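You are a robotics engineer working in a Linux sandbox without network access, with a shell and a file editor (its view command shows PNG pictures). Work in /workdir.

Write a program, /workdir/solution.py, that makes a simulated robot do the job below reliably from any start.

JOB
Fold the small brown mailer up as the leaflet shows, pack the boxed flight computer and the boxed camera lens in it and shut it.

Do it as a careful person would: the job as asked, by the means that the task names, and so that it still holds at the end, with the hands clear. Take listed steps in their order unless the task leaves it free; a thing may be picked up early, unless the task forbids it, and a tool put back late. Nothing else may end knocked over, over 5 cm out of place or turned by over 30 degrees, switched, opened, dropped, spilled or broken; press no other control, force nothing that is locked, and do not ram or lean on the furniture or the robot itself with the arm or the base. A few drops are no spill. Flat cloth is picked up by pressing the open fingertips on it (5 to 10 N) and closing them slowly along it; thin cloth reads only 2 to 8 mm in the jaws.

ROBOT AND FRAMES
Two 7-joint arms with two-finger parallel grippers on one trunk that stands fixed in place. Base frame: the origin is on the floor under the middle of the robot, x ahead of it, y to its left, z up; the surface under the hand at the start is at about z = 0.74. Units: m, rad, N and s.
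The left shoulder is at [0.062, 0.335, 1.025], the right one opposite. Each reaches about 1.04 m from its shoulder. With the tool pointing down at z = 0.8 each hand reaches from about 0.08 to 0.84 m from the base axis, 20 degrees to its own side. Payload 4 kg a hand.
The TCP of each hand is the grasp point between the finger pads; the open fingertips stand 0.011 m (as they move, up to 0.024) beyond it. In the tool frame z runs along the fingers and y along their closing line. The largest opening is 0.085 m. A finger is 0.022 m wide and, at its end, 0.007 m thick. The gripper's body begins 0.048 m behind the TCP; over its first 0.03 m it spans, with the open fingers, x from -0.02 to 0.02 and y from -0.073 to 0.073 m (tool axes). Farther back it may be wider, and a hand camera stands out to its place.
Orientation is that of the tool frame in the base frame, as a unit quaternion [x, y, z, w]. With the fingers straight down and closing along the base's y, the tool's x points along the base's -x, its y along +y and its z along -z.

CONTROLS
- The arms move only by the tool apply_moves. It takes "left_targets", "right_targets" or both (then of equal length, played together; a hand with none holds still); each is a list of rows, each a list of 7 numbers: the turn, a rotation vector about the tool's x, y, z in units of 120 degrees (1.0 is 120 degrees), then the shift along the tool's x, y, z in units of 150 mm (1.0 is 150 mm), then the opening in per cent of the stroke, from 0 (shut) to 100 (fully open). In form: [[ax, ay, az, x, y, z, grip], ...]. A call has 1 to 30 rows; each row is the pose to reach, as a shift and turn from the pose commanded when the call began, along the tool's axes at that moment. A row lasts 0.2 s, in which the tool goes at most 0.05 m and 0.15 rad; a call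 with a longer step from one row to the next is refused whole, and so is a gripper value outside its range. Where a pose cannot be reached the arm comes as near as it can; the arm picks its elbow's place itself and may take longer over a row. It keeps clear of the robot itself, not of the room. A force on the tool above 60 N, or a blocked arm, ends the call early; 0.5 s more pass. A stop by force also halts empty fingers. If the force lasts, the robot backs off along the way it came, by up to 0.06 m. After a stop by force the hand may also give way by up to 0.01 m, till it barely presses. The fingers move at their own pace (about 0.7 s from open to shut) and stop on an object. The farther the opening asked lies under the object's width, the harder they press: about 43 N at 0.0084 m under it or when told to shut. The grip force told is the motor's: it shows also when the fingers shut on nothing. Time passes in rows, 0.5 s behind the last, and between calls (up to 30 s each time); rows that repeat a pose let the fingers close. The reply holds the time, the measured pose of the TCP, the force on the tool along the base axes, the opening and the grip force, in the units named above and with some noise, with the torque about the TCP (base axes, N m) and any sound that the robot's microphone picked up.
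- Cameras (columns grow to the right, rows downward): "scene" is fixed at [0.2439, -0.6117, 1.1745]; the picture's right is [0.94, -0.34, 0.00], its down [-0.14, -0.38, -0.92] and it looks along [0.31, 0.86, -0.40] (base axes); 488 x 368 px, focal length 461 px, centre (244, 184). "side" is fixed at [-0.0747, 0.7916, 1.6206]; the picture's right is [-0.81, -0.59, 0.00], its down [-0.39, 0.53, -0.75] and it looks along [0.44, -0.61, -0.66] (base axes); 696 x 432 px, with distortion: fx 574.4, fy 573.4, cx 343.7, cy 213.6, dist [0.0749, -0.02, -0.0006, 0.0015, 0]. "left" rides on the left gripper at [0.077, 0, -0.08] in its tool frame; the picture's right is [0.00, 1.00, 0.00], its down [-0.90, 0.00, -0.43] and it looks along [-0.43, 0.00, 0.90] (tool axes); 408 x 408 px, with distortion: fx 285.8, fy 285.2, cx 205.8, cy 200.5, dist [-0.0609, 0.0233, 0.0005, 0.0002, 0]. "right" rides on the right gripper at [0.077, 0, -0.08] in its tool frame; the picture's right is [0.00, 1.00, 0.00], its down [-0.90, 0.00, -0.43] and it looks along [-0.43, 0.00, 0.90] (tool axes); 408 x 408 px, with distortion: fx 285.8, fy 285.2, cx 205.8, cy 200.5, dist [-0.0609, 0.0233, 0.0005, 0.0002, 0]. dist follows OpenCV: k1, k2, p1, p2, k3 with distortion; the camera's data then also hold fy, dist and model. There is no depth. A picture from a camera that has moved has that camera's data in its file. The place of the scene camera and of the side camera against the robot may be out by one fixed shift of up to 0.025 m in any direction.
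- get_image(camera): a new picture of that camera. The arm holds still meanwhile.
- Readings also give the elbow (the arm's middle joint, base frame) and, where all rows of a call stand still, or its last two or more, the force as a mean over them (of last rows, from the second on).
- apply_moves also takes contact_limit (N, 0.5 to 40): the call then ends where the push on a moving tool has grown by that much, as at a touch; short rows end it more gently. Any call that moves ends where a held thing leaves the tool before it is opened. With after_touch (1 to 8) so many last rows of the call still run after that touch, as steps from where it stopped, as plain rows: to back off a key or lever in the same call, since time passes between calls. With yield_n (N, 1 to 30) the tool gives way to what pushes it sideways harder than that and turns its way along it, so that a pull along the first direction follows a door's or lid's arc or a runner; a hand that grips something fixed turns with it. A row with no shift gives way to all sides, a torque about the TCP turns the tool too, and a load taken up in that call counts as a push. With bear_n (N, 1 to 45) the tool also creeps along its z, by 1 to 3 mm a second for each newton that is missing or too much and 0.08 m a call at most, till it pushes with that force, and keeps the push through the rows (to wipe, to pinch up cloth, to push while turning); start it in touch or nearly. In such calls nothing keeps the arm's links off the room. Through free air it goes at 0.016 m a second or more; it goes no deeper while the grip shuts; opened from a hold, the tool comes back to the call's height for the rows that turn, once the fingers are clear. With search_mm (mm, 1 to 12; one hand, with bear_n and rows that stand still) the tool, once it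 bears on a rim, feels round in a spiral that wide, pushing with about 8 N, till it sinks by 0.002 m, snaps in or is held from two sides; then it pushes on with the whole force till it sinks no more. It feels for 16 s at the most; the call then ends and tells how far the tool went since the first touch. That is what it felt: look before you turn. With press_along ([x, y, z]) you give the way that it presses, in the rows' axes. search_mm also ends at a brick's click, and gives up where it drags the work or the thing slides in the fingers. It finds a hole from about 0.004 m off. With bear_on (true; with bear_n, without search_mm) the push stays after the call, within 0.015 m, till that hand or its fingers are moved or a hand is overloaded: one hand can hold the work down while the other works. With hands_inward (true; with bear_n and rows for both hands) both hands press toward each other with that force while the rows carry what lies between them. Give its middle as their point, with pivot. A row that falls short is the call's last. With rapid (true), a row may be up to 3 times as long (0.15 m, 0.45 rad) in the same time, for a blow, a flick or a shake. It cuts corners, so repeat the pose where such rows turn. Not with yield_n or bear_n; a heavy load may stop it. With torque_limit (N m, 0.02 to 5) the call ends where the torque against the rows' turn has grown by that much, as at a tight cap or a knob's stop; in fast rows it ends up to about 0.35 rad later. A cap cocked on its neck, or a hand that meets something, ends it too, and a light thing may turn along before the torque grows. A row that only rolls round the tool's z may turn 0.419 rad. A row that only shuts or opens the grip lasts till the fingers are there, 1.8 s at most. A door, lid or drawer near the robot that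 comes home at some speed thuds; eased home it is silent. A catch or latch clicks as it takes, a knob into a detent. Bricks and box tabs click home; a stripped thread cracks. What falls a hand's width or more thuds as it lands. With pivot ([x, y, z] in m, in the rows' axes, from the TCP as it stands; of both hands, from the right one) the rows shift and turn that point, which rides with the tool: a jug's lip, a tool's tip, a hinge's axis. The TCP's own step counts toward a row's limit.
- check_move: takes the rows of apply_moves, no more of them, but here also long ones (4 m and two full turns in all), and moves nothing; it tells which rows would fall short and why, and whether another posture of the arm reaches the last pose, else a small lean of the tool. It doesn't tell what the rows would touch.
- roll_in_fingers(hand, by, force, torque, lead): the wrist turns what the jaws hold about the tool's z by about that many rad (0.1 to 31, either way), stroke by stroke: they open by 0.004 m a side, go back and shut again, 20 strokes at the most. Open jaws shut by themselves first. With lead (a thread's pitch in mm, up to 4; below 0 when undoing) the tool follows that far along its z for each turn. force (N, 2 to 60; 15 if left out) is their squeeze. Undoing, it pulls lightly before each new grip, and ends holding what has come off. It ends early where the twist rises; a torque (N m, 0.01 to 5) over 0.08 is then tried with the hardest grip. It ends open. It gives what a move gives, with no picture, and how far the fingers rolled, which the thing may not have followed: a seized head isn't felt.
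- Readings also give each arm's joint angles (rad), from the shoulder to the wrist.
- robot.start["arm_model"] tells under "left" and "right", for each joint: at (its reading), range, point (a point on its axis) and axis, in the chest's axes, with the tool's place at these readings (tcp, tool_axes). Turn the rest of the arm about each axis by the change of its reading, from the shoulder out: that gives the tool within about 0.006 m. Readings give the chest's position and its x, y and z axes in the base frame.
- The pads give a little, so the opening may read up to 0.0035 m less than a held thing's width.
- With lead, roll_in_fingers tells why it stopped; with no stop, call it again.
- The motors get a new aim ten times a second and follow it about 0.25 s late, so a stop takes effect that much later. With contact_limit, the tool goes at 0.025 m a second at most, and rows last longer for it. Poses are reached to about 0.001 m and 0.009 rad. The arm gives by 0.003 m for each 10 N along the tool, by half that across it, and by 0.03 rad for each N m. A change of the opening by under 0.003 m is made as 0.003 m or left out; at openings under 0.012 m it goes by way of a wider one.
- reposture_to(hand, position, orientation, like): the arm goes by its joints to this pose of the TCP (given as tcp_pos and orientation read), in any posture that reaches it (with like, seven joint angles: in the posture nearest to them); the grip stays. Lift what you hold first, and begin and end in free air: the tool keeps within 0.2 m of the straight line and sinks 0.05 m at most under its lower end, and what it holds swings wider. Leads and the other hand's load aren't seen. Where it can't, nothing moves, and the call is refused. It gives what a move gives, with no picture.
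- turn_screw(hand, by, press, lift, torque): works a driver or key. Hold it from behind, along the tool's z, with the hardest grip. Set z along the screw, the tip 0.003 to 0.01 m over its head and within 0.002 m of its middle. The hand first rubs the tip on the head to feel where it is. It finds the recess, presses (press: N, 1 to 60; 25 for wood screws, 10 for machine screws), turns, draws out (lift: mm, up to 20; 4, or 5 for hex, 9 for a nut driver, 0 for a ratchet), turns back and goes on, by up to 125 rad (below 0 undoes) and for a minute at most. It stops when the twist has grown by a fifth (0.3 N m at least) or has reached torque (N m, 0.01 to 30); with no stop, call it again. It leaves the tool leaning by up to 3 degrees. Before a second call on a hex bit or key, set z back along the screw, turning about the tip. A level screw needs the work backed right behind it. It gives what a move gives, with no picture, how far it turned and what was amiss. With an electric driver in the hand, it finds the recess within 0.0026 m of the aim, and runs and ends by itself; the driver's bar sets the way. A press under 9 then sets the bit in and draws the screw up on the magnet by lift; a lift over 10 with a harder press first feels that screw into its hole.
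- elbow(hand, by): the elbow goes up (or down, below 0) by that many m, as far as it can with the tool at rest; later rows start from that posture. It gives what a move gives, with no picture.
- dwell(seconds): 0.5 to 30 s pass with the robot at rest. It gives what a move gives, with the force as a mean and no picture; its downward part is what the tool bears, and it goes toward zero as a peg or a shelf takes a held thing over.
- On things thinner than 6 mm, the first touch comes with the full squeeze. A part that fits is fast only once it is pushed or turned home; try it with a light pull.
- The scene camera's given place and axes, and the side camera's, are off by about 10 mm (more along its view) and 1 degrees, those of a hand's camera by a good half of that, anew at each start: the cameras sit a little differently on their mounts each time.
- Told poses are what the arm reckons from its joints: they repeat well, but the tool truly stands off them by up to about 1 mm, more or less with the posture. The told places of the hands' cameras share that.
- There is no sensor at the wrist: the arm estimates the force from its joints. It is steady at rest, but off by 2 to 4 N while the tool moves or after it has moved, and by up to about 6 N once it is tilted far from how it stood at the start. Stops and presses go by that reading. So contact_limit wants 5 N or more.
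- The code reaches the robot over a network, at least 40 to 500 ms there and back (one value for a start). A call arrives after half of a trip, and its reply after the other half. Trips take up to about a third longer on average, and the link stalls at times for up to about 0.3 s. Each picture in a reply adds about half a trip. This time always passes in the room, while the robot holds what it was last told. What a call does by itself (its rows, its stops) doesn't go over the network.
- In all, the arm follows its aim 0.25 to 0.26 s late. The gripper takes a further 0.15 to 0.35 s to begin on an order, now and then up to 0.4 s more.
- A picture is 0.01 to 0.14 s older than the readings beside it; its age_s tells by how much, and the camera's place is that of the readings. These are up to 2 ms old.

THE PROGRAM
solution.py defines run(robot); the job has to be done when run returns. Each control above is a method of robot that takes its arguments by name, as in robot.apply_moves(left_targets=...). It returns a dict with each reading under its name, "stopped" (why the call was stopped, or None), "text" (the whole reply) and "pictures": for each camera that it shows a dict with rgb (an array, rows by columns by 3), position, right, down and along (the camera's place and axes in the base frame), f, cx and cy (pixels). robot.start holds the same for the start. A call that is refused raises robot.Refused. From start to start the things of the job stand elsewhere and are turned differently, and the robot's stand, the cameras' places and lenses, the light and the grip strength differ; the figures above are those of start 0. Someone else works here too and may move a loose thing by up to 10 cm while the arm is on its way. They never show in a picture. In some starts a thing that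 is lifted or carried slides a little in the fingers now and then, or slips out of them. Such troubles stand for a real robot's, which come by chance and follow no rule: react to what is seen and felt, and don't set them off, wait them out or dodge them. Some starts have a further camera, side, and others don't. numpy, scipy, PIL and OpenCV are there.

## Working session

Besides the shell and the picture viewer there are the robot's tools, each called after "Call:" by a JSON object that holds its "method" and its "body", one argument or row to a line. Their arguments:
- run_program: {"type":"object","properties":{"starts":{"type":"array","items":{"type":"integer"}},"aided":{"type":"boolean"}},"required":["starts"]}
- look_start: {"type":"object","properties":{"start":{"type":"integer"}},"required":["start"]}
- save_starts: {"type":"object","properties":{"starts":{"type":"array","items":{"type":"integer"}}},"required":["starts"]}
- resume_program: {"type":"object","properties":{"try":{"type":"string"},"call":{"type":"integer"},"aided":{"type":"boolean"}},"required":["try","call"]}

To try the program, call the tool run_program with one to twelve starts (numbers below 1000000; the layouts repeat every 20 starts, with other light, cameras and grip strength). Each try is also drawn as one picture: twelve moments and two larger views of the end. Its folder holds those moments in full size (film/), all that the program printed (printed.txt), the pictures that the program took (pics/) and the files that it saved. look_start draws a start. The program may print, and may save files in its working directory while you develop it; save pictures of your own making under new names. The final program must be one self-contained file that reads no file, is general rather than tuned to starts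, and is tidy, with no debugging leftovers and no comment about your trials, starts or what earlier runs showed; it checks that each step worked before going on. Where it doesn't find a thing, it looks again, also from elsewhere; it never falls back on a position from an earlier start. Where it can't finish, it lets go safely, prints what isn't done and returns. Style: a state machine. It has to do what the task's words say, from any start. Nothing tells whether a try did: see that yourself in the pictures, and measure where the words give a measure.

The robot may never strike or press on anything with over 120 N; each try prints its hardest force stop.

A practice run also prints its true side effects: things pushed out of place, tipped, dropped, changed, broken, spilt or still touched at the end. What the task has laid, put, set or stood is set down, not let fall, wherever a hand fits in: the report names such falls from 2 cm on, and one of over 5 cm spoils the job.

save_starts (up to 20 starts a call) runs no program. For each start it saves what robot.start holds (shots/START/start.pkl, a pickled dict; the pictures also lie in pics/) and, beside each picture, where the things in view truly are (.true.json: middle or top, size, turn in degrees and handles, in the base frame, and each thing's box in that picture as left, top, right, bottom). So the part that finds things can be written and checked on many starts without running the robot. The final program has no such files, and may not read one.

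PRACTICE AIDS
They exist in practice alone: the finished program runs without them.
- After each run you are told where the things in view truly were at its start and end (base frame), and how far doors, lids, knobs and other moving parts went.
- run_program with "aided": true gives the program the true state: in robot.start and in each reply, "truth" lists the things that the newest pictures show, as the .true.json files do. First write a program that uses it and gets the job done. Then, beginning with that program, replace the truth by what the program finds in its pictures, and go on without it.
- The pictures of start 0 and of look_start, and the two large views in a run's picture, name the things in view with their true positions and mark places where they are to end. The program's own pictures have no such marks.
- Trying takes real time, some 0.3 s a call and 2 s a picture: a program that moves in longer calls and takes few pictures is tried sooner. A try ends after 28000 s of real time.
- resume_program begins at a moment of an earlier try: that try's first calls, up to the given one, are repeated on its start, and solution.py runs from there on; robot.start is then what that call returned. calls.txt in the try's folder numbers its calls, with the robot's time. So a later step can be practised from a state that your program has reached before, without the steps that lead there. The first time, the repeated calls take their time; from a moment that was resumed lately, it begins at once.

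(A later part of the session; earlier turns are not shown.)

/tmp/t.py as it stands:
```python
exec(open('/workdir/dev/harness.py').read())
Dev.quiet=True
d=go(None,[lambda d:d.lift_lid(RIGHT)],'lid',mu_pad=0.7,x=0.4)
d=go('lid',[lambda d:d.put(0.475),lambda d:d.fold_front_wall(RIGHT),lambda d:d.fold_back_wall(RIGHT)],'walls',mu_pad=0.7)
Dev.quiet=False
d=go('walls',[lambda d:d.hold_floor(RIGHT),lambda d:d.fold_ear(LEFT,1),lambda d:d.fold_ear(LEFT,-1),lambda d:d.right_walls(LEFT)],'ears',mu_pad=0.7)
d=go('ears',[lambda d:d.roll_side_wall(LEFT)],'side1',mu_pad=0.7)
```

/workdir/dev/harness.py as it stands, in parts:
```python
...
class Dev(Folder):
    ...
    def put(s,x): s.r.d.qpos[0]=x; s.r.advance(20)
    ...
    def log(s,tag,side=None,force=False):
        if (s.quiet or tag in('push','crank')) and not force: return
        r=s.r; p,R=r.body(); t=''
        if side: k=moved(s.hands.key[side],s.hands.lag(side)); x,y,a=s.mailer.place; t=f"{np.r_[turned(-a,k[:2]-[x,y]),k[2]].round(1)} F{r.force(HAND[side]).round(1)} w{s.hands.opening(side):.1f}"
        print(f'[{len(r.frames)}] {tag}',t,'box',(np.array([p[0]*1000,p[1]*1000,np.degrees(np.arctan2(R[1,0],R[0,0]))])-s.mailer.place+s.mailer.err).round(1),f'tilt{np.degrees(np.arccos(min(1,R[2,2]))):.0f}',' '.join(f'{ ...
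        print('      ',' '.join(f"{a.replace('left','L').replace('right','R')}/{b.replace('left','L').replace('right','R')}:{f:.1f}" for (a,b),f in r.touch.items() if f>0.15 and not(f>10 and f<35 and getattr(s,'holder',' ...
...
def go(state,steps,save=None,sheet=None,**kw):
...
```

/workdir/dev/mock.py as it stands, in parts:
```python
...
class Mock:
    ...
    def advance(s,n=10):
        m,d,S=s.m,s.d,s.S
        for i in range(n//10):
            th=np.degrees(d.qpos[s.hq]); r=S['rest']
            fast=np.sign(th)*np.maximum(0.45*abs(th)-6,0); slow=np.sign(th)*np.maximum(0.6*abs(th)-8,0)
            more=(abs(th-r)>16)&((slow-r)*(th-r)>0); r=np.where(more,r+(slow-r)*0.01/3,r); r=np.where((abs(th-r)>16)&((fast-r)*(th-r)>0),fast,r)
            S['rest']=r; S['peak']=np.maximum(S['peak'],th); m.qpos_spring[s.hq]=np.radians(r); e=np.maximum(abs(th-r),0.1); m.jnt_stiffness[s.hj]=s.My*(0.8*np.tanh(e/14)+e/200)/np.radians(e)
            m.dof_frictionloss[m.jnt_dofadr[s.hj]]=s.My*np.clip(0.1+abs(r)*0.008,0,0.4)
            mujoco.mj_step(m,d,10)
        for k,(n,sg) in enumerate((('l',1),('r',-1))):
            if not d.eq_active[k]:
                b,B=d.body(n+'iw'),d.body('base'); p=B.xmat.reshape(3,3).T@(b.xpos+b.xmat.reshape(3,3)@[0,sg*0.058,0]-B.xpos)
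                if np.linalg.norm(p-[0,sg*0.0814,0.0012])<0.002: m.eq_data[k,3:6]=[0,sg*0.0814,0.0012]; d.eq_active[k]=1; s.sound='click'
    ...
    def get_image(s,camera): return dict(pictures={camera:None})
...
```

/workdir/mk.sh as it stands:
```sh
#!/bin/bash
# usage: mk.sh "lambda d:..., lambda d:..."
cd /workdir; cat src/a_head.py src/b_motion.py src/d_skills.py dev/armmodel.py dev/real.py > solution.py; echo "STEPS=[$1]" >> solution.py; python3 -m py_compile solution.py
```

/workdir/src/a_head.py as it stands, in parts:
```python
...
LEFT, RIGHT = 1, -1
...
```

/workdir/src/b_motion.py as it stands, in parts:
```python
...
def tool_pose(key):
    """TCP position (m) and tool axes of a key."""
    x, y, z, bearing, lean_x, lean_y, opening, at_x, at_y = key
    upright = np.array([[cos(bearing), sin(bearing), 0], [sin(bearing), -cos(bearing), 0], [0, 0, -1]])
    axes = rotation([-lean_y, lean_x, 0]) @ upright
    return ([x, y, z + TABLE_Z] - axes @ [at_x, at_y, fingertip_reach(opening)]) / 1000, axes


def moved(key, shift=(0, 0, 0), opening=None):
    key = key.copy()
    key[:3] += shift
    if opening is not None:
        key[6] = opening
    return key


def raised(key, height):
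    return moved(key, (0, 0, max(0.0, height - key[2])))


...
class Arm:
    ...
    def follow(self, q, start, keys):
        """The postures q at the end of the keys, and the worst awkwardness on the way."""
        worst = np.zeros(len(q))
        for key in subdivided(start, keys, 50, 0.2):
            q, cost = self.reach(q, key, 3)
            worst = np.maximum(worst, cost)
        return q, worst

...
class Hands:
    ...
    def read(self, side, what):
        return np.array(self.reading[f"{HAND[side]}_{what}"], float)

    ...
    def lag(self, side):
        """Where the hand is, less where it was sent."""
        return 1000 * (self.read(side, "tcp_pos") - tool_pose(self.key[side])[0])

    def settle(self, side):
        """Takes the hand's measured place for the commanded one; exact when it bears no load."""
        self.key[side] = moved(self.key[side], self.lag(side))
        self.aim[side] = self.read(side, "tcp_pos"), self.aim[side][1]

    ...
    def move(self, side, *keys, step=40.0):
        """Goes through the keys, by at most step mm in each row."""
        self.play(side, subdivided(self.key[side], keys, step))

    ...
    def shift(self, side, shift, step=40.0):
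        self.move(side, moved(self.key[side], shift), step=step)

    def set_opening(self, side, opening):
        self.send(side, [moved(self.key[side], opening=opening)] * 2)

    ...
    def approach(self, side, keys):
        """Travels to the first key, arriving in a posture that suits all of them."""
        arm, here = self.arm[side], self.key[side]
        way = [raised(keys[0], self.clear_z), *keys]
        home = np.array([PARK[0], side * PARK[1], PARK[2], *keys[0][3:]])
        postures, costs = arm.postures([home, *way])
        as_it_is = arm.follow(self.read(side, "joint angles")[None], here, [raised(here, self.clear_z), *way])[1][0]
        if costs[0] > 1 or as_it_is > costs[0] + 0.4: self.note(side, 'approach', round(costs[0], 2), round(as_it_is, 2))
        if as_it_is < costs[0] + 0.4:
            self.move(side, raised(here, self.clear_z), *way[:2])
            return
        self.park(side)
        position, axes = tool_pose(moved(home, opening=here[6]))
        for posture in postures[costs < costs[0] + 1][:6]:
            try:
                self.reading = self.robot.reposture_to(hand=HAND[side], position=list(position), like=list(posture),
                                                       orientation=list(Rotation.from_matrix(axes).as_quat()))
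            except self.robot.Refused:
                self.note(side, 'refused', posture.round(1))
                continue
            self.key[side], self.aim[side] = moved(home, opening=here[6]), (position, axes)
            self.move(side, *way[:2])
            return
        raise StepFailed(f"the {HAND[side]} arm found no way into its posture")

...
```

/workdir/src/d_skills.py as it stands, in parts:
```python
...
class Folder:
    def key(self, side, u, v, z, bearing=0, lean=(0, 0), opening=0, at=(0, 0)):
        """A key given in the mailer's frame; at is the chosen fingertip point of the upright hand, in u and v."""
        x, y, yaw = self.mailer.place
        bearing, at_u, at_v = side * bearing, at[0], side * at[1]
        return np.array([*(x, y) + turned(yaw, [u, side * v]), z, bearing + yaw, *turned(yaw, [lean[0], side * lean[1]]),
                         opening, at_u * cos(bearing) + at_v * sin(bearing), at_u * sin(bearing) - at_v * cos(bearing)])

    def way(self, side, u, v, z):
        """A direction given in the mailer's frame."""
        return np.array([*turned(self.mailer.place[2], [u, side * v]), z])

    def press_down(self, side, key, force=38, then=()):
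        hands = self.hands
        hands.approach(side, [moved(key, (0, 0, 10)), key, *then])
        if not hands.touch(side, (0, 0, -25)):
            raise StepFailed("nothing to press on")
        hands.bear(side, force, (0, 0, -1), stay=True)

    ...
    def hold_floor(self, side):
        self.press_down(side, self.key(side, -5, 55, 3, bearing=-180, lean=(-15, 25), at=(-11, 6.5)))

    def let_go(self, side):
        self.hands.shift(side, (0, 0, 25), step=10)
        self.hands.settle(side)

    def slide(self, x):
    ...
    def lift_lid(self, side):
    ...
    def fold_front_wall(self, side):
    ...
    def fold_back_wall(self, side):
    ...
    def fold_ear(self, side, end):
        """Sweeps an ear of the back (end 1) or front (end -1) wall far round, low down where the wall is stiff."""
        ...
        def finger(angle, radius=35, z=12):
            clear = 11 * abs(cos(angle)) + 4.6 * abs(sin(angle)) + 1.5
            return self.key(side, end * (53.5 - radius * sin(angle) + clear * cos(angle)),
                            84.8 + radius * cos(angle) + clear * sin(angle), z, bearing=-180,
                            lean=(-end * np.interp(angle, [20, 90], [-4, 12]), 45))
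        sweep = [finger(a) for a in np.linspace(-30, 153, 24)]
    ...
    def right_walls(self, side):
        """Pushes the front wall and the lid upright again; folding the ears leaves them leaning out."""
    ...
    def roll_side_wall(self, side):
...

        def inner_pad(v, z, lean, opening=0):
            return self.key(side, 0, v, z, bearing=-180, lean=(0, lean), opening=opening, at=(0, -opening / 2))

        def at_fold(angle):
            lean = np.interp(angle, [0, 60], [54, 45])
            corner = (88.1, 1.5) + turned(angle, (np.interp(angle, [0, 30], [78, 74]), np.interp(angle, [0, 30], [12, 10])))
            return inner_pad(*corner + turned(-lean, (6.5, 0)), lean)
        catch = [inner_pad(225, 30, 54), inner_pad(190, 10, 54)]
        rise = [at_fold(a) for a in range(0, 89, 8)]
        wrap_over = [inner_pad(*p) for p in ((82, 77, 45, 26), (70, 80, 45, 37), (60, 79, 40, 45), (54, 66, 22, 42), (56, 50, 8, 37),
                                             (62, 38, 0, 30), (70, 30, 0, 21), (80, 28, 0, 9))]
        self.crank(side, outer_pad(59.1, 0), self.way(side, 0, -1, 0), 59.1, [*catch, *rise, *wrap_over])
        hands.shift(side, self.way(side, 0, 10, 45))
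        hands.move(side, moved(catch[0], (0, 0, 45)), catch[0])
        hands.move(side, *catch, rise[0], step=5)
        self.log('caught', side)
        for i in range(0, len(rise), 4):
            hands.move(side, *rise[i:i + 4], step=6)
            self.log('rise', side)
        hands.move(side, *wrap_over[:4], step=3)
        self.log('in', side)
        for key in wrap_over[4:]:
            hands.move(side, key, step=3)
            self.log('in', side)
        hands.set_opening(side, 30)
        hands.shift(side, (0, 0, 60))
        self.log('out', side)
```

```bash
cd /workdir; python3 - <<'E'
s=open('dev/mock.py').read()
s=s.replace("0.45*abs(th)-6","0.5*abs(th)-3").replace("0.6*abs(th)-8","0.6*abs(th)-5")
open('dev/mock.py','w').write(s)
s=open('src/d_skills.py').read()
s=s.replace("lean=(-end * np.interp(angle, [20, 90], [-4, 12]), 45))","lean=(np.interp(angle, [20, 90], [4, -12]) if end > 0 else 0, 45))")
s=s.replace("catch = [inner_pad(225, 30, 54), inner_pad(190, 10, 54)]","catch = [inner_pad(220, 12, 50), inner_pad(190, 10, 50)]")
s=s.replace("[54, 45])\n            corner","[50, 45])\n            corner")
open('src/d_skills.py','w').write(s)
s=open('src/b_motion.py').read()
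s=s.replace('''        as_it_is = arm.follow(self.read(side, "joint angles")[None], here, [raised(here, self.clear_z), *way])[1][0]
''','''        lead = [raised(here, self.clear_z)]
        if abs(home[3] - here[3]) > 30:
            lead += [np.array([*home[:3], *here[3:]]), home]
        as_it_is = arm.follow(self.read(side, "joint angles")[None], here, [*lead, *way])[1][0]
''').replace("self.move(side, raised(here, self.clear_z), *way[:2])","self.move(side, *lead, *way[:2])")
open('src/b_motion.py','w').write(s)
E
python3 /tmp/t.py | cut -c1-330
```

```text
   left approach 0.55 20.98
FAILED the left hand was held up
[229] end  box [ 0.6 -0.2  0. ] tilt0 t90 
       R.padn/table:6.1 R.padn/t:21.0 R.padp/t:22.0 L.couplerp/R.plug:80.4 L.backp/R.plug:2.4
worst {'left': (np.float64(0.11), array([-0.25,  0.35,  0.33,  1.73, -0.65,  1.51, -0.8 ])), 'right': (np.float64(0.35), array([ 0.55,  1.17,  0.13,  0.82, -0.16,  1.22, -2.01]))} time 46
20s real
   left approach 0.07 1.84
   reposture left [-0.23  0.29  0.24  1.73 -0.54  1.41  0.64]
   right approach 0.07 0.88
   reposture right [-0.42  0.18 -0.49  1.75  0.09  1.23 -0.1 ]
[446] end  box [ 2.4 -0.2  0.9] tilt0 fw89 bw91 l-8 t52 lfe-13 lbe-15 rfe-13 rbe-15 
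       base/L.padn:38.5 R.padp/table:3.5 R.padn/table:3.5 fw/R.padp:6.1 fw/R.padn:6.5 fw/R.backp:4.6 fw/R.backn:6.0 lfe/low:26.1 rfe/row:26.1 R.plug/t:0.8 R.knucklep/t:0.8 l/R.backp:2.1 R.backp/t:0.6 l/R.padp:7.9 lbe/low:25.8 rbe/row:25.8 bw/R.padp:30.6 fw/llw:0.8 fw/rlw:0.8 fw/l:1.8
worst {'left': (np.float64(1.87), array([-0.1 ,  0.72, -0.09,  2.46, -1.57,  0.9 ,  0.04])), 'right': (np.float64(0.21), array([ 0.75, -0.11,  0.69,  2.09,  0.13,  0.79, -1.7 ]))} time 106
21s real
   right approach 0.28 1.11
   reposture right [ 0.39  0.14  0.93  1.96  2.46 -1.2   0.84]
   left approach 0.23 31.96
   reposture left [-0.43  0.46  0.17  1.67  2.48 -1.59  0.78]
[84] ear [25.2 60.2 12.1] F[-1.7  1.8  0.5] w-0.1 box [-0.3  0.   0.2] tilt0 fw89 bw90 l-8 t52 lfe-13 lbe154 rfe-13 rbe-15 
       base/R.padn:38.0 lbe/L.backp:1.1 lbe/L.padn:4.3 lbe/low:4.4
[95] back [ 35.6 133.3  20. ] F[0. 0. 0.] w-0.0 box [-0.3  0.   0.2] tilt0 fw89 bw91 l-8 t52 lfe-13 lbe89 rfe-13 rbe-15 
       base/R.padn:37.8 lbe/L.padn:2.3
[148] ear [-25.2  60.2  12.1] F[1.6 1.7 0.4] w-0.1 box [-0. -0.  0.] tilt0 fw88 bw91 l-8 t52 lfe154 lbe87 rfe-13 rbe-15 
       base/R.padn:37.8 L.backn/lfe:1.5 L.padn/lfe:4.4
[159] back [-35.6 133.3  20. ] F[0. 0. 0.] w-0.0 box [-0. -0.  0.] tilt0 fw89 bw91 l-8 t52 lfe90 lbe87 rfe-13 rbe-15 
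       base/R.padn:37.8 L.padn/lfe:3.3
   left approach 0.46 1.07
   reposture left [-1.12  0.91 -1.83  1.74  0.68  1.48  2.38]
[195] nudge [-51.6  45.   45.1] F[-3.9 -0.1  0.2] w-0.0 box [ 0.  0. -0.] tilt0 fw92 bw91 l-8 t52 lfe87 lbe87 rfe-13 rbe-15 
       base/R.padn:37.8 fw/L.backp:3.9 lfe/low:4.5
[201] back [-85.  45.  45.] F[0. 0. 0.] w0.0 box [ 0.  0. -0.] tilt0 fw90 bw91 l-8 t52 lfe87 lbe87 rfe-13 rbe-15 
       base/R.padn:37.8
[234] nudge [ 38.5  45.  139.8] F[ 1.8  0.  -0.9] w0.0 box [ 0.  0. -0.] tilt0 fw89 bw92 l7 t52 lfe87 lbe87 rfe-13 rbe-15 
       base/R.padn:37.8 l/L.backp:1.0 lbe/low:6.0 l/L.padp:1.9
[245] back [125.  45. 140.] F[0. 0. 0.] w-0.0 box [ 0.  0. -0.] tilt0 fw89 bw91 l-7 t52 lfe87 lbe87 rfe-13 rbe-15 
       base/R.padn:37.8 l/L.padp:0.8 lbe/low:2.5
[245] end  box [ 0.  0. -0.] tilt0 fw89 bw91 l-7 t52 lfe87 lbe87 rfe-13 rbe-15 
       
worst {'left': (np.float64(0.71), array([-0.22,  0.87, -0.22,  2.31,  1.61, -0.62,  1.6 ])), 'right': (np.float64(0.3), array([ 0.62,  0.77,  0.31,  2.13,  1.24, -0.52,  1.41]))} time 65
10s real
   left approach 0.85 1.61
   reposture left [ 0.93  0.29  1.13  1.78  2.79 -1.26  0.28]
[111] released [ -0.  209.4  36.4] F[0. 0. 0.] w85.0 box [ 0.  -0.4 -0. ] tilt0 fw89 bw91 l-8 t52 lfe87 lbe87 liw31 rfe-13 rbe-15 
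       base/R.padn:37.8 L.padp/table:6.1 L.padp/liw:12.2
[140] caught [ -0.  170.6   8.6] F[-0.   1.4  0.2] w-0.1 box [ 0.  -0.4 -0. ] tilt0 fw89 bw91 l-8 t52 lfe87 lbe87 low8 lwt10 liw38 rfe-13 rbe-15 
       base/R.padn:37.8 L.backn/liw:2.0
[149] rise [ -0.  157.3  36.6] F[-0.1  2.5  0.3] w-0.1 box [ 0.  -0.4 -0. ] tilt0 fw89 bw91 l-8 t52 lfe87 lbe87 low24 lwt9 liw38 rfe-13 rbe-15 
       base/R.padn:37.8 L.backn/liw:2.4
[159] rise [ -0.  126.7  64.6] F[-0.1  3.3  2.8] w-0.0 box [ 0.  -0.4 -0. ] tilt0 fw89 bw91 l-8 t52 lfe87 lbe88 low56 lwt10 liw38 rfe-13 rbe-15 
       base/R.padn:37.8 lbe/low:0.2 L.padn/liw:4.6
[169] rise [-0.  85.8 72.7] F[-0.1  1.6  5. ] w0.1 box [ 0.  -0.4 -0. ] tilt0 fw89 bw91 l-8 t52 lfe89 lbe90 low88 lwt9 liw38 rfe-13 rbe-15 
       base/R.padn:37.8 lfe/low:0.5 lbe/low:0.4 L.padn/liw:4.5 L.padp/liw:2.8
[188] in [-0.  54.6 66.9] F[-0.   2.   2.9] w41.9 box [ 0.  -0.4 -0. ] tilt0 fw89 bw91 l-8 t52 lfe90 lbe90 low90 lwt44 liw46 rfe-13 rbe-15 
       base/R.padn:37.8 lfe/low:1.3 lbe/low:2.0 L.padn/liw:4.8 llw/lwt:5.3
[196] in [-0.  56.2 51.4] F[-0.   0.5  4.2] w37.0 box [-0.  -0.4 -0. ] tilt0 fw89 bw91 l-8 t52 lfe90 lbe90 low90 lwt65 liw53 rfe-13 rbe-15 
       base/R.padn:37.8 lfe/low:0.4 llw/lwt:0.3 lbe/low:0.3 L.padn/liw:4.3 bw/lwt:5.8
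[203] in [ 0.4 65.2 41.2] F[ 1.3 11.4 10.7] w30.4 box [ 0.6 -0.8 -0.4] tilt0 fw89 bw91 l-8 t57 lfe89 lbe89 low87 lwt71 liw70 rfe-13 rbe-15 
       base/R.padn:37.8 lfe/low:0.4 bw/lwt:5.6 lbe/low:0.5 L.padn/liw:7.5 L.plug/t:13.0 lfe/liw:5.3 lbe/liw:11.4 L.palm/t:6.6
[209] in [ 0.2 71.7 33.7] F[ 0.5  6.1 12.4] w21.3 box [ 0.6 -0.8 -0.4] tilt0 fw89 bw91 l-9 t60 lfe89 lbe90 low89 lwt74 liw88 rfe-13 rbe-15 
       base/R.padn:37.8 lfe/low:0.8 lfe/liw:7.1 L.palm/t:3.9 L.plug/t:11.2 lbe/low:0.7 lbe/liw:10.9 L.padn/liw:7.2 bw/lwt:19.2
[215] in [ 0.4 80.3 31.8] F[ 1.4  1.3 13. ] w10.0 box [ 0.6 -0.8 -0.4] tilt0 fw89 bw91 l-9 t57 lfe90 lbe90 low90 lwt72 liw107 rfe-13 rbe-15 
       base/R.padn:37.8 lfe/low:1.9 lfe/liw:23.1 bw/lwt:69.5 L.plug/t:9.2 lbe/low:1.2 lbe/liw:27.0 L.padn/liw:10.8 L.padp/low:6.4
[223] out [ 0.  80.1 88.1] F[0. 0. 0.] w30.0 box [ 1.7 -1.  -0.9] tilt0 fw89 bw91 l-8 t50 lfe88 lbe88 low53 lwt41 liw55 rfe-13 rbe-15 
       base/R.padn:39.1 lfe/low:0.3 lfe/liw:0.4 L.plug/t:7.5 lbe/low:0.4 lbe/liw:6.7 L.padn/liw:5.5
[223] end  box [ 1.7 -1.  -0.9] tilt0 fw89 bw91 l-8 t50 lfe88 lbe88 low53 lwt41 liw55 rfe-13 rbe-15 
       
worst {'left': (np.float64(0.95), array([ 1.01,  0.84,  0.79,  1.73,  2.4 , -0.9 ,  0.08])), 'right': (np.float64(0.06), array([ 0.11, -0.03,  0.01,  1.87,  0.  ,  1.29, -0.1 ]))} time 45
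7s real
```

```bash
cd /workdir; python3 - <<'E'
s=open('src/d_skills.py').read()
s=s.replace('''        self.hands.shift(side, (0, 0, 25), step=10)
        self.hands.settle(side)
''','''        hands = self.hands
        lifted = moved(hands.key[side], (0, 0, 20))
        hands.move(side, lifted, moved(lifted, -70 * tool_pose(lifted)[1][:, 2]), step=15)
        hands.settle(side)
''')
s=s.replace("return self.key(side, 0, v, z, bearing=-180, lean=(0, lean), opening=opening, at=(0, -opening / 2))",
"return self.key(side, 0, v, z, bearing=-180, lean=(np.interp(z + 2 * (100 - v), [0, 60], [0, -12]), lean), opening=opening,\n                            at=(0, -opening / 2))")
s=s.replace('''        hands.set_opening(side, 30)
        hands.shift(side, (0, 0, 60))
        self.log('out', side)
''','')
open('src/d_skills.py','w').write(s)
E
cat > /tmp/t.py <<'E'
exec(open('/workdir/dev/harness.py').read())
Dev.quiet=True
d=go(None,[lambda d:d.lift_lid(RIGHT)],'lid',mu_pad=0.7,x=0.4)
d=go('lid',[lambda d:d.put(0.475),lambda d:d.fold_front_wall(RIGHT),lambda d:d.fold_back_wall(RIGHT)],'walls',mu_pad=0.7)
d=go('walls',[lambda d:d.hold_floor(RIGHT),lambda d:d.fold_ear(LEFT,1),lambda d:d.fold_ear(LEFT,-1),lambda d:d.right_walls(LEFT)],'ears',mu_pad=0.7)
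Dev.quiet=False
d=go('ears',[lambda d:d.roll_side_wall(LEFT)],'side1',mu_pad=0.7)
E
python3 /tmp/t.py | cut -c1-330;  ./mk.sh "lambda d:d.fold_front_wall(RIGHT),lambda d:d.fold_back_wall(RIGHT),lambda d:d.hold_floor(RIGHT),lambda d:d.fold_ear(LEFT,1),lambda d:d.fold_ear(LEFT,-1),lambda d:d.right_walls(LEFT),lambda d:d.roll_side_wall(LEFT)"
```

```text
   left approach 0.55 20.7
   reposture left [-0.46  0.56 -0.02  1.48 -0.49  1.73 -2.62]
[376] end  box [ 0.6 -0.3 -0. ] tilt0 bw47 l7 t22 
       R.padn/table:6.1 R.padn/t:22.1 R.padp/t:22.0 base/L.padp:41.7
worst {'left': (np.float64(0.55), array([-0.46,  0.56, -0.02,  1.48, -0.49,  1.73, -2.62])), 'right': (np.float64(0.51), array([ 0.76,  0.89,  0.25,  1.4 , -0.07,  0.66, -2.14]))} time 76
30s real
   left approach 0.07 305.02
   reposture left [-0.21  0.29  0.26  1.74 -0.54  1.41  0.64]
   right approach 0.07 0.78
   reposture right [-0.4   0.18 -0.47  1.75  0.09  1.23 -0.09]
[431] end  box [ 2.5 -0.2  0.9] tilt0 fw89 bw91 l-8 t22 lfe-13 lbe-15 rfe-13 rbe-15 
       base/L.padn:38.5 R.padp/table:3.5 R.padn/table:3.5 fw/R.padp:6.1 fw/R.padn:6.5 fw/R.backp:4.6 fw/R.backn:6.0 lfe/low:26.1 rfe/row:26.1 R.palm/t:3.5 R.plug/t:0.3 R.knucklep/t:1.6 l/R.backp:2.2 l/R.padp:7.6 lbe/low:25.9 rbe/row:25.8 bw/R.padp:30.7 fw/l:1.8 fw/llw:0.7 fw/rlw:0.9
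worst {'left': (np.float64(0.55), array([-0.46,  0.56, -0.02,  1.48, -0.49,  1.73, -2.62])), 'right': (np.float64(0.2), array([ 0.67, -0.1 ,  0.62,  2.09,  0.1 ,  0.79, -1.67]))} time 103
20s real
   right approach 0.27 1.12
   reposture right [ 0.39  0.15  0.94  1.96  2.46 -1.2   0.85]
   left approach 0.23 31.67
   reposture left [-0.44  0.46  0.16  1.67  2.48 -1.59  0.77]
   left approach 0.45 1.1
   reposture left [-1.12  0.91 -1.83  1.74  0.68  1.48  2.38]
[245] end  box [ 0.  0. -0.] tilt0 fw89 bw91 l-7 t22 lfe87 lbe87 rfe-13 rbe-15 
       base/R.padn:37.9 lbe/L.backp:1.1 lbe/L.padn:4.4 lbe/low:6.0 L.backn/lfe:1.5 L.padn/lfe:4.4 fw/L.backp:3.9 lfe/low:4.5 L.knucklep/t:0.8 l/L.padp:1.9
worst {'left': (np.float64(0.73), array([-0.21,  0.87, -0.23,  2.31,  1.58, -0.61,  1.61])), 'right': (np.float64(0.3), array([ 0.62,  0.77,  0.33,  2.13,  1.25, -0.54,  1.41]))} time 65
11s real
   left approach 0.91 1.58
   reposture left [ 0.81  0.25  0.96  1.78  2.85 -1.24  0.21]
[111] released [ -0.  209.4  36.4] F[0. 0. 0.] w85.0 box [ 0.  -0.4 -0. ] tilt0 fw89 bw91 l-8 t22 lfe87 lbe87 liw31 rfe-13 rbe-15 
       base/R.padn:37.8 L.padp/table:6.1 L.padp/liw:12.2
[140] caught [ -0.  170.6   8.6] F[-0.   1.4  0.2] w-0.1 box [ 0.  -0.4 -0. ] tilt0 fw89 bw91 l-8 t22 lfe87 lbe87 low8 lwt10 liw38 rfe-13 rbe-15 
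       base/R.padn:37.8 L.backn/liw:2.0
[149] rise [ -0.  157.3  36.6] F[-0.1  2.5  0.3] w-0.1 box [ 0.  -0.4 -0. ] tilt0 fw89 bw91 l-8 t22 lfe87 lbe87 low24 lwt9 liw38 rfe-13 rbe-15 
       base/R.padn:37.8 L.backn/liw:2.4
[159] rise [  0.1 126.8  64.8] F[0.3 3.6 3.4] w-0.0 box [ 0.  -0.4 -0. ] tilt0 fw89 bw91 l-8 t22 lfe87 lbe88 low55 lwt11 liw39 rfe-13 rbe-15 
       base/R.padn:37.8 lbe/low:0.2 L.padn/liw:4.8
[169] rise [ 0.2 86.  74.2] F[ 0.8  2.2 10.3] w-0.1 box [ 0.  -0.4 -0. ] tilt0 fw89 bw91 l-8 t22 lfe89 lbe90 low88 lwt12 liw35 rfe-13 rbe-15 
       base/R.padn:37.8 lfe/low:0.5 lbe/low:0.4 L.padn/liw:6.4 L.padp/liw:7.8 llw/lwt:0.3
[188] in [-0.  54.6 67. ] F[-0.1  1.8  3. ] w42.0 box [ 0.  -0.5 -0. ] tilt0 fw89 bw91 l-8 t22 lfe90 lbe90 low90 lwt47 liw46 rfe-13 rbe-15 
       base/R.padn:37.8 lfe/low:1.9 lbe/low:1.8 L.padn/liw:6.3 llw/lwt:6.4
[196] in [ 0.  56.1 51.3] F[-0.   0.3  4.1] w37.0 box [ 0.  -0.5 -0. ] tilt0 fw89 bw91 l-8 t22 lfe90 lbe90 low90 lwt66 liw55 rfe-13 rbe-15 
       base/R.padn:37.8 lfe/low:0.7 lbe/low:0.3 L.padn/liw:4.8 llw/lwt:0.3 bw/lwt:12.3
[203] in [ 0.  61.6 39.5] F[ 0.1 -1.4  4.8] w30.1 box [ 0.  -0.5 -0. ] tilt0 fw89 bw91 l-8 t22 lfe89 lbe89 low88 lwt77 liw66 rfe-13 rbe-15 
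       base/R.padn:37.8 lfe/low:0.4 bw/lwt:11.4 lbe/low:0.4 L.padn/liw:5.1 lfe/liw:1.6 lbe/liw:5.9
[209] in [ 0.1 69.4 31.8] F[ 0.3 -2.1  5.9] w21.3 box [ 0.  -0.4 -0. ] tilt0 fw89 bw91 l-8 t22 lfe89 lbe90 low89 lwt74 liw87 rfe-13 rbe-15 
       base/R.padn:37.8 lfe/low:0.8 lfe/liw:7.1 bw/lwt:24.1 lbe/low:0.7 lbe/liw:10.7 L.padp/low:2.0 L.padn/liw:6.2
[215] in [ 0.2 80.  30.2] F[ 0.7 -0.1  7.2] w10.0 box [ 0.  -0.4 -0. ] tilt0 fw89 bw91 l-8 t22 lfe90 lbe90 low90 lwt71 liw108 rfe-13 rbe-15 
       base/R.padn:37.8 lfe/low:1.4 lfe/liw:16.5 bw/lwt:55.4 lbe/low:1.0 lbe/liw:19.3 L.padp/low:8.2 L.padn/liw:8.3
[215] end  box [ 0.  -0.4 -0. ] tilt0 fw89 bw91 l-8 t22 lfe90 lbe90 low90 lwt71 liw108 rfe-13 rbe-15 
       
worst {'left': (np.float64(0.97), array([ 1.12,  0.76,  0.74,  1.93,  2.38, -0.55,  0.06])), 'right': (np.float64(0.06), array([ 0.11, -0.03,  0.01,  1.87,  0.  ,  1.29, -0.1 ]))} time 43
7s real
```

Call:
{"method": "resume_program", "body": {
  "try": "021_start6",
  "call": 77,
  "aided": true
}}

```text
start 6: the program ran to its end; ended at 520 s after 119 calls; force stops 0; side effects: returns box is still touched; returns box left inner is still touched; returns box left roll is still touched; picture: runs/028_start6/film.png
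truly, at the start (base frame, m): small brown mailer middle [0.428, 0.009, 0.741], turned -82.0 degrees; boxed flight computer middle [0.388, 0.304, 0.748], turned -28.0 degrees; small brown mailer inside top [0.432, 0.01, 0.743], turned -82.0 degrees; boxed camera lens middle [0.397, -0.291, 0.748], turned 134.0 degrees; small brown mailer right inner wall middle [0.453, -0.172, 0.741], turned to -0.0 degrees (shut 90.0, open 0.0); small brown mailer right wall top middle [0.448, -0.14, 0.741], turned to -0.0 degrees (shut 90.0, open 0.0); small brown mailer right back ear middle [0.521, -0.086, 0.741], turned to 0.0 degrees (shut 90.0, open 0.0); small brown mailer right outer wall middle [0.444, -0.108, 0.741], turned to -0.0 degrees (shut 90.0, open 0.0); small brown mailer right lid wing middle [0.6, -0.067, 0.741], turned to 0.0 degrees (shut 90.0, open 0.0); small brown mailer right front ear middle [0.364, -0.108, 0.741], turned to -0.0 degrees (shut 90.0, open 0.0); small brown mailer back wall middle [0.508, 0.02, 0.741], turned to -0.0 degrees (shut 90.0, open 0.0); small brown mailer left inner wall middle [0.404, 0.191, 0.741], turned to -0.0 degrees (shut 90.0, open 0.0); small brown mailer left wall top middle [0.408, 0.159, 0.741], turned to -0.0 degrees (shut 90.0, open 0.0); small brown mailer lid middle [0.587, 0.031, 0.741], turned to -0.0 degrees (shut 90.0, open 0.0); small brown mailer left outer wall middle [0.412, 0.126, 0.741], turned to -0.0 degrees (shut 90.0, open 0.0); small brown mailer left back ear middle [0.493, 0.127, 0.741], turned to 0.0 degrees (shut 90.0, open 0.0)
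truly, at the end (base frame, m): small brown mailer middle [0.48, 0.004, 0.741], turned -88.0 degrees; boxed flight computer middle [0.388, 0.304, 0.748], turned -28.0 degrees; small brown mailer inside top [0.484, 0.004, 0.743], turned -88.0 degrees; boxed camera lens middle [0.397, -0.291, 0.748], turned 134.0 degrees; small brown mailer left wall top middle [0.477, 0.091, 0.802], turned to 72.9 degrees (shut 90.0, open 0.0); small brown mailer left inner wall middle [0.478, 0.073, 0.778], turned to 78.2 degrees (shut 90.0, open 0.0); small brown mailer left outer wall middle [0.477, 0.093, 0.771], turned to 87.6 degrees (shut 90.0, open 0.0); small brown mailer left front ear middle [0.449, 0.088, 0.769], turned to 89.3 degrees (shut 90.0, open 0.0); small brown mailer left back ear middle [0.506, 0.09, 0.77], turned to 89.3 degrees (shut 90.0, open 0.0); small brown mailer right outer wall middle [0.483, -0.114, 0.742], turned to 0.3 degrees (shut 90.0, open 0.0); small brown mailer right front ear middle [0.42, -0.102, 0.77], turned to -33.3 degrees (shut 90.0, open 0.0); small brown mailer front wall middle [0.429, 0.002, 0.771], turned to 91.2 degrees (shut 90.0, open 0.0); small brown mailer right back ear middle [0.541, -0.101, 0.77], turned to -16.3 degrees (shut 90.0, open 0.0); small brown mailer back wall middle [0.531, 0.005, 0.771], turned to 89.6 degrees (shut 90.0, open 0.0); small brown mailer right wall top middle [0.484, -0.147, 0.742], turned to 0.2 degrees (shut 90.0, open 0.0); small brown mailer lid middle [0.531, 0.005, 0.85], turned to 1.3 degrees (shut 90.0, open 0.0)
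truly, parts that move: small brown mailer right inner wall turns from 90 (shut) to 0 (open) degrees: -0 at the start, -0 to 0.1 on the way, 0 at the end; small brown mailer right wall top turns from 90 (shut) to 0 (open) degrees: -0 at the start, -0 to 0.3 on the way, 0.2 at the end; small brown mailer right back ear turns from 90 (shut) to 0 (open) degrees: 0 at the start, -34.6 to 0 on the way, -16.3 at the end; small brown mailer right outer wall turns from 90 (shut) to 0 (open) degrees: -0 at the start, -0 to 0.3 on the way, 0.3 at the end; small brown mailer right lid wing turns from 90 (shut) to 0 (open) degrees: 0 at the start, 0 to 0.1 on the way, 0.1 at the end; small brown mailer right front ear turns from 90 (shut) to 0 (open) degrees: -0 at the start, -61.5 to -0 on the way, -33.3 at the end; small brown mailer back wall turns from 90 (shut) to 0 (open) degrees: -0 at the start, -0 to 150 on the way, 89.6 at the end; small brown mailer left inner wall turns from 90 (shut) to 0 (open) degrees: -0 at the start, -0 to 97.8 on the way, 78.2 at the end
0 box [ 6 -2  0]  bw43 fw40
4 over [ -9 -28  21] F[-4 -5 10] w0 box [1 0 0]  bw43 fw156 lfe-62 rfe-62
5 back [-91 -28  66] F[ 0 -1  1] w0 box [1 0 0]  bw43 fw93 lfe-34 rfe-34
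7 rise [ 60  41 147] F[ 0 -2  1] w0 box [0 0 0]  bw86 fw92 l4 lfe-34 tf31
8 rise [-40  41 115] F[ 2 -2  2] w0 box [0 0 0]  bw127 fw92 l6 lfe-34 rfe-34 tf31
9 rise [14 41 32] F[ 4 -6 22] w0 box [0 0 0]  bw144 fw92 lbe-14 lfe-34 rbe-14 tf31
10 over [11 42 27] F[ 3 -5 15] w0 box [0 0 0]  bw150 fw91 l-2 lbe-35 lfe-34 rbe-35 tf31
11 back [154  41 143] F[0 0 1] w0 box [ 0 -1  0]  bw90 fw91 lbe-17 lfe-34 tf31
   right approach 0.28 2.38
   left approach 0.23 1.28
14 ear [26 60 12] F[ 0 -2  0] w0 box [2 1 0]  bw84 fw91 lbe150 lfe-34 rbe-16 rfe-34
15 back [ 36 133  20] F[ 0 -1  1] w0 box [2 1 0]  bw84 fw91 lbe89 lfe-34 rbe-16 rfe-34
17 ear [-25  60  12] F[ 2 -1 -1] w0 box [0 1 0]  bw84 fw86 lbe89 lfe152 rbe-16 rfe-34
18 back [-35 134  20] F[0 0 1] w0 box [0 1 0]  bw84 fw86 lbe89 lfe90 rbe-16 rfe-34
   left approach 0.45 1.07
20 nudge [-51  45  45] F[-3  1  0] w0 box [1 0 0]  bw84 fw93 lbe89 lfe90 rbe-16 rfe-33
21 back [-85  45  45] F[ 0 -1  1] w0 box [1 0 0]  bw84 fw93 lbe89 lfe90 rbe-16 rfe-33
22 nudge [ 39  45 140] F[2 0 1] w0 box [1 0 0]  bw93 fw93 l6 lbe89 lfe90 rbe-16 rfe-33 tf31
23 back [125  45 140] F[ 0 -1  0] w0 box [1 1 0]  bw90 fw93 lbe89 lfe90 rbe-16 rfe-33 tf31
   left approach 0.91 1.55
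25 released [  0 210  37] F[1 0 0] w85 box [ 1 -1  0]  bw90 fw93 lbe89 lfe90 liw40 rbe-16 rfe-33
26 caught [  1 170   9] F[ 1  0 -1] w0 box [ 1 -1  0]  bw90 fw93 lbe89 lfe90 liw50 low2 lwt3 rbe-16 rfe-33
27 rise [  0 156  38] F[ 1 -1 -2] w0 box [ 1 -1  0]  bw90 fw93 lbe89 lfe90 liw59 low19 lwt6 rbe-16 rfe-33
28 rise [  0 126  65] F[1 1 1] w0 box [1 0 0]  bw90 fw93 lbe89 lfe90 liw64 low48 lwt7 rbe-16 rfe-33
29 rise [ 1 85 74] F[ 0 -1  5] w0 box [1 0 0]  bw90 fw93 lbe89 lfe90 liw72 low82 lwt9 rbe-16 rfe-33
30 in [ 0 53 69] F[ 0 -2  6] w44 box [1 0 0]  bw90 fw93 lbe89 lfe90 liw84 low89 lwt11 rbe-16 rfe-33
31 in [ 2 58 55] F[0 5 8] w42 box [1 0 0]  bw90 fw92 lbe90 lfe90 liw97 low90 lwt24 rbe-16 rfe-33
32 in [ 3 66 44] F[ 2  8 13] w35 box [1 0 0]  bw90 fw91 lbe90 lfe91 liw86 low90 lwt65 rbe-16 rfe-33
33 in [ 1 66 37] F[ 1 -3 11] w33 box [1 0 0]  bw90 fw91 lbe89 lfe89 liw79 low88 lwt72 rbe-16 rfe-33
34 in [ 1 72 36] F[ 1 -8 14] w33 box [1 0 0]  bw90 fw91 lbe89 lfe89 liw78 low88 lwt73 rbe-16 rfe-33
36 end  box [0 0 0]  bw90 fw91 lbe89 lfe89 liw78 low88 lwt73 rbe-16 rfe-33
[480.    4.    1.6] clock 518.0
```

```bash
cd /workdir/runs/028_start6; ls pics | tail -8; ls film; tail -12 calls.txt; python3 - <<'E'
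import cv2,glob
fs=sorted(glob.glob('pics/*_scene.png'))
im=cv2.imread(fs[-1]); c=cv2.resize(im[120:300,170:350],None,fx=4,fy=4,interpolation=cv2.INTER_CUBIC)
f=cv2.imread('film.png'); print(f.shape)
cv2.imwrite('/tmp/a.png',cv2.hconcat([c,cv2.resize(f[600:1000,760:1160],(720,720))]))
E
```

```text
226_scene.json
226_scene.png
228_scene.json
228_scene.png
229_scene.json
229_scene.png
230_scene.json
230_scene.png
00_181s.png
01_203s.png
02_246s.png
03_281s.png
04_310s.png
05_359s.png
06_403s.png
07_429s.png
08_465s.png
09_500s.png
10_516s.png
11_520s.png
185 507.8 s apply_moves
186 508.2 s get_image
187 510.6 s apply_moves
188 511.0 s get_image
189 513.4 s apply_moves
190 513.8 s get_image
191 515.7 s apply_moves
192 516.1 s get_image
193 518.0 s apply_moves
194 518.4 s get_image
195 519.0 s get_image
196 519.7 s get_image
(1000, 1280, 3)
```

View /tmp/a.png

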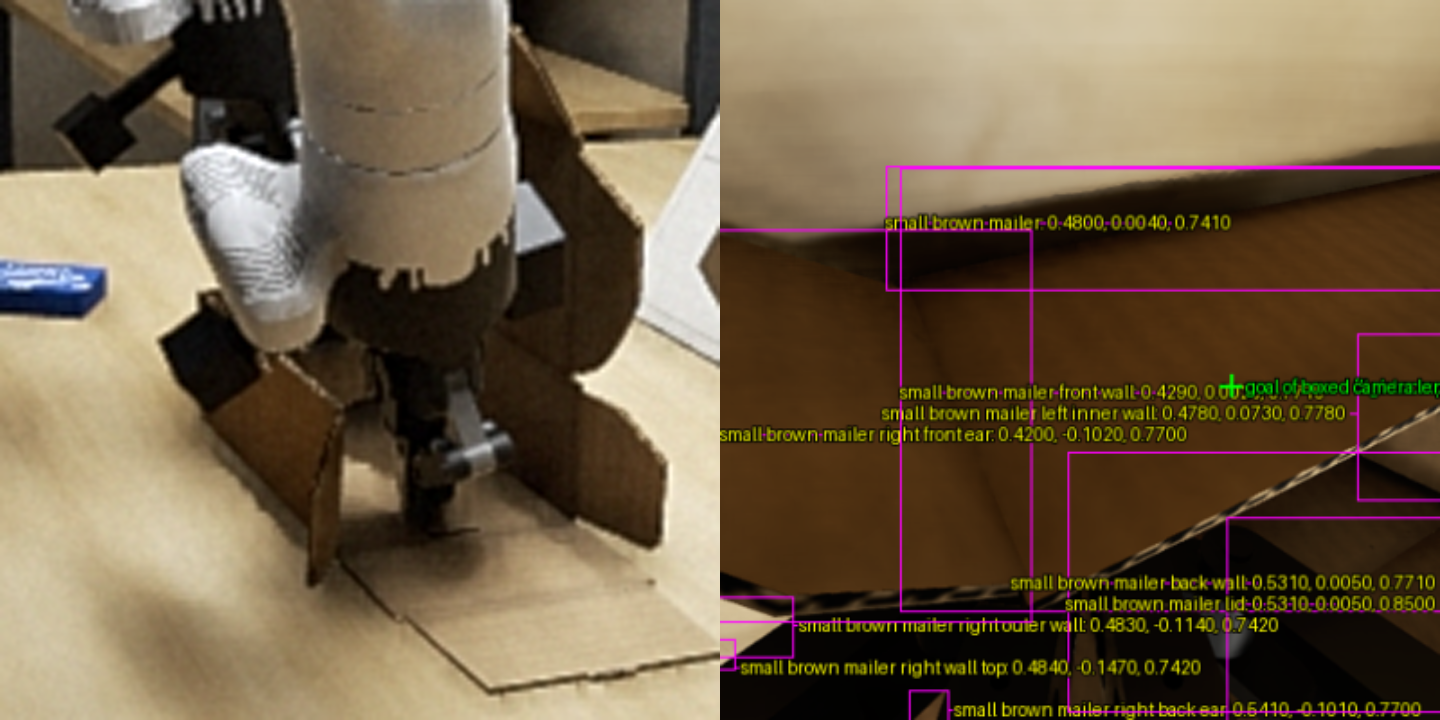

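```bash
cd /workdir; cat >> dev/real.py <<'E'
def exp(self,side=LEFT):
    hands=self.hands
    def inner_pad(v, z, lean, opening=0):
        return self.key(side, 0, v, z, bearing=-180, lean=(-12, lean), opening=opening, at=(0, -opening / 2))
    self.r.get_image(camera='left')
    for p in ((55,58,15,40),(56, 50, 8, 37),(59,44,4,34),(62, 38, 0, 30), (70, 30, 0, 21), (80, 28, 0, 9)):
        hands.move(side,inner_pad(*p),step=3); self.log('in',side); self.r.get_image(camera='left')
        print('   grasp',hands.read(side,'grasp_force'),'M',hands.read(side,'moment'),'other',hands.read(-side,'force'),hands.lag(side).round(1))
    print(list(self.r.start['pictures']))
    try: self.r.get_image(camera='side')
    except Exception as e: print(e)
E
./mk.sh "exp"
```

```text
(no output)
```

Call:
{"method": "resume_program", "body": {
  "try": "028_start6",
  "call": 186,
  "aided": true
}}

```text
start 6: the program ran to its end; ended at 533 s after 23 calls; force stops 0; side effects: returns box is still touched; returns box left inner is still touched; returns box left roll is still touched; picture: runs/029_start6/film.png
truly, at the start (base frame, m): small brown mailer middle [0.428, 0.009, 0.741], turned -82.0 degrees; boxed flight computer middle [0.388, 0.304, 0.748], turned -28.0 degrees; small brown mailer inside top [0.432, 0.01, 0.743], turned -82.0 degrees; boxed camera lens middle [0.397, -0.291, 0.748], turned 134.0 degrees; small brown mailer right inner wall middle [0.453, -0.172, 0.741], turned to -0.0 degrees (shut 90.0, open 0.0); small brown mailer right wall top middle [0.448, -0.14, 0.741], turned to -0.0 degrees (shut 90.0, open 0.0); small brown mailer right back ear middle [0.521, -0.086, 0.741], turned to 0.0 degrees (shut 90.0,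 open 0.0); small brown mailer right outer wall middle [0.444, -0.108, 0.741], turned to -0.0 degrees (shut 90.0, open 0.0); small brown mailer right lid wing middle [0.6, -0.067, 0.741], turned to 0.0 degrees (shut 90.0, open 0.0); small brown mailer right front ear middle [0.364, -0.108, 0.741], turned to -0.0 degrees (shut 90.0, open 0.0); small brown mailer back wall middle [0.508, 0.02, 0.741], turned to -0.0 degrees (shut 90.0, open 0.0); small brown mailer left inner wall middle [0.404, 0.191, 0.741], turned to -0.0 degrees (shut 90.0, open 0.0); small brown mailer left wall top middle [0.408, 0.159, 0.741], turned to -0.0 degrees (shut 90.0, open 0.0); small brown mailer lid middle [0.587, 0.031, 0.741], turned to -0.0 degrees (shut 90.0, open 0.0); small brown mailer left outer wall middle [0.412, 0.126, 0.741], turned to -0.0 degrees (shut 90.0, open 0.0); small brown mailer left back ear middle [0.493, 0.127, 0.741], turned to 0.0 degrees (shut 90.0, open 0.0)
truly, at the end (base frame, m): small brown mailer middle [0.48, 0.004, 0.741], turned -88.0 degrees; boxed flight computer middle [0.388, 0.304, 0.748], turned -28.0 degrees; small brown mailer inside top [0.484, 0.004, 0.743], turned -88.0 degrees; boxed camera lens middle [0.397, -0.291, 0.748], turned 134.0 degrees; small brown mailer left wall top middle [0.477, 0.089, 0.802], turned to 73.4 degrees (shut 90.0, open 0.0); small brown mailer left inner wall middle [0.477, 0.082, 0.774], turned to 97.8 degrees (shut 90.0, open 0.0); small brown mailer left outer wall middle [0.477, 0.092, 0.771], turned to 89.2 degrees (shut 90.0, open 0.0); small brown mailer left front ear middle [0.449, 0.088, 0.769], turned to 89.4 degrees (shut 90.0, open 0.0); small brown mailer right outer wall middle [0.484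, -0.114, 0.742], turned to 0.3 degrees (shut 90.0, open 0.0); small brown mailer right front ear middle [0.42, -0.102, 0.77], turned to -33.3 degrees (shut 90.0, open 0.0); small brown mailer front wall middle [0.429, 0.002, 0.771], turned to 91.4 degrees (shut 90.0, open 0.0); small brown mailer right back ear middle [0.541, -0.101, 0.769], turned to -16.3 degrees (shut 90.0, open 0.0); small brown mailer left lid wing middle [0.528, 0.104, 0.851], turned to 0.2 degrees (shut 90.0, open 0.0); small brown mailer back wall middle [0.532, 0.005, 0.771], turned to 89.6 degrees (shut 90.0, open 0.0); small brown mailer right wall top middle [0.485, -0.147, 0.742], turned to 0.2 degrees (shut 90.0, open 0.0); small brown mailer right lid wing middle [0.534, -0.093, 0.851], turned to 0.1 degrees (shut 90.0, open 0.0)
truly, parts that move: small brown mailer right inner wall turns from 90 (shut) to 0 (open) degrees: -0 at the start, -0 to 0.1 on the way, 0 at the end; small brown mailer right wall top turns from 90 (shut) to 0 (open) degrees: -0 at the start, -0 to 0.3 on the way, 0.2 at the end; small brown mailer right back ear turns from 90 (shut) to 0 (open) degrees: 0 at the start, -34.6 to 0 on the way, -16.3 at the end; small brown mailer right outer wall turns from 90 (shut) to 0 (open) degrees: -0 at the start, -0 to 0.3 on the way, 0.3 at the end; small brown mailer right lid wing turns from 90 (shut) to 0 (open) degrees: 0 at the start, 0 to 0.1 on the way, 0.1 at the end; small brown mailer right front ear turns from 90 (shut) to 0 (open) degrees: -0 at the start, -61.5 to -0 on the way, -33.3 at the end; small brown mailer back wall turns from 90 (shut) to 0 (open) degrees: -0 at the start, -0 to 150 on the way, 89.6 at the end; small brown mailer left inner wall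 turns from 90 (shut) to 0 (open) degrees: -0 at the start, -0 to 100.5 on the way, 97.8 at the end
2 in [ 0 56 59] F[-1  0  7] w44 box [0 0 0]  bw90 fw92 lbe90 lfe91 liw100 low90 lwt12 rbe-16 rfe-33
   grasp 1.9 M [ 0.07  0.09 -0.05] other [-0.7 -3.8 37.6] [-0.2  0.7  1.3]
3 in [ 1 59 51] F[0 4 7] w42 box [0 0 0]  bw90 fw92 lbe91 lfe91 liw100 low90 lwt30 rbe-16 rfe-33
   grasp 4.0 M [ 0.3   0.1  -0.19] other [-0.6 -3.7 37. ] [1.  3.  1.3]
4 in [ 2 63 46] F[1 4 9] w39 box [0 0 0]  bw90 fw92 lbe91 lfe91 liw97 low90 lwt48 rbe-16 rfe-33
   grasp 4.7 M [ 0.2   0.14 -0.03] other [-0.9 -4.1 37.3] [1.7 4.3 2.1]
5 in [ 3 68 40] F[ 0  7 10] w37 box [0 0 0]  bw90 fw91 lbe92 lfe92 liw95 low90 lwt64 rbe-16 rfe-33
   grasp 6.6 M [ 0.23  0.01 -0.04] other [-0.8 -3.8 37.2] [2.4 5.9 2.2]
6 in [ 3 71 35] F[ 1  0 14] w35 box [0 0 0]  bw90 fw91 lbe90 lfe91 liw96 low90 lwt67 rbe-16 rfe-33
   grasp 10.3 M [0.3 0.1 0.1] other [-0.7 -3.9 37.1] [2.7 0.6 5. ]
7 in [ 3 78 31] F[ 4 -4 10] w35 box [0 0 0]  bw90 fw91 lbe89 lfe89 liw98 low89 lwt73 rbe-16 rfe-33
   grasp 7.6 M [ 0.24 -0.07  0.04] other [-0.8 -3.8 37.2] [ 3.3 -1.8  3.2]
['scene']
9 end  box [0 0 0]  bw90 fw91 lfe89 liw98 low89 lwt73 rbe-16 rfe-33
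[480.    4.    1.9] clock 529.7
```

```bash
cd /workdir/runs/029_start6; python3 - <<'E'
import cv2,glob,numpy as np
fs=sorted(glob.glob('pics/*_left.png')); print(fs)
ims=[cv2.resize((255*(cv2.imread(f)[100:408,50:358]/255.)**0.55).astype('u1'),(500,500),interpolation=cv2.INTER_CUBIC) for f in fs[-7:]]
ims=[ims[i] for i in (0,2,3,4,5,6)]
cv2.imwrite('/tmp/a.png',np.vstack([np.hstack(ims[:3]),np.hstack(ims[3:])]))
E
```

```text
['pics/231_left.png', 'pics/234_left.png', 'pics/237_left.png', 'pics/240_left.png', 'pics/243_left.png', 'pics/246_left.png', 'pics/249_left.png']
```

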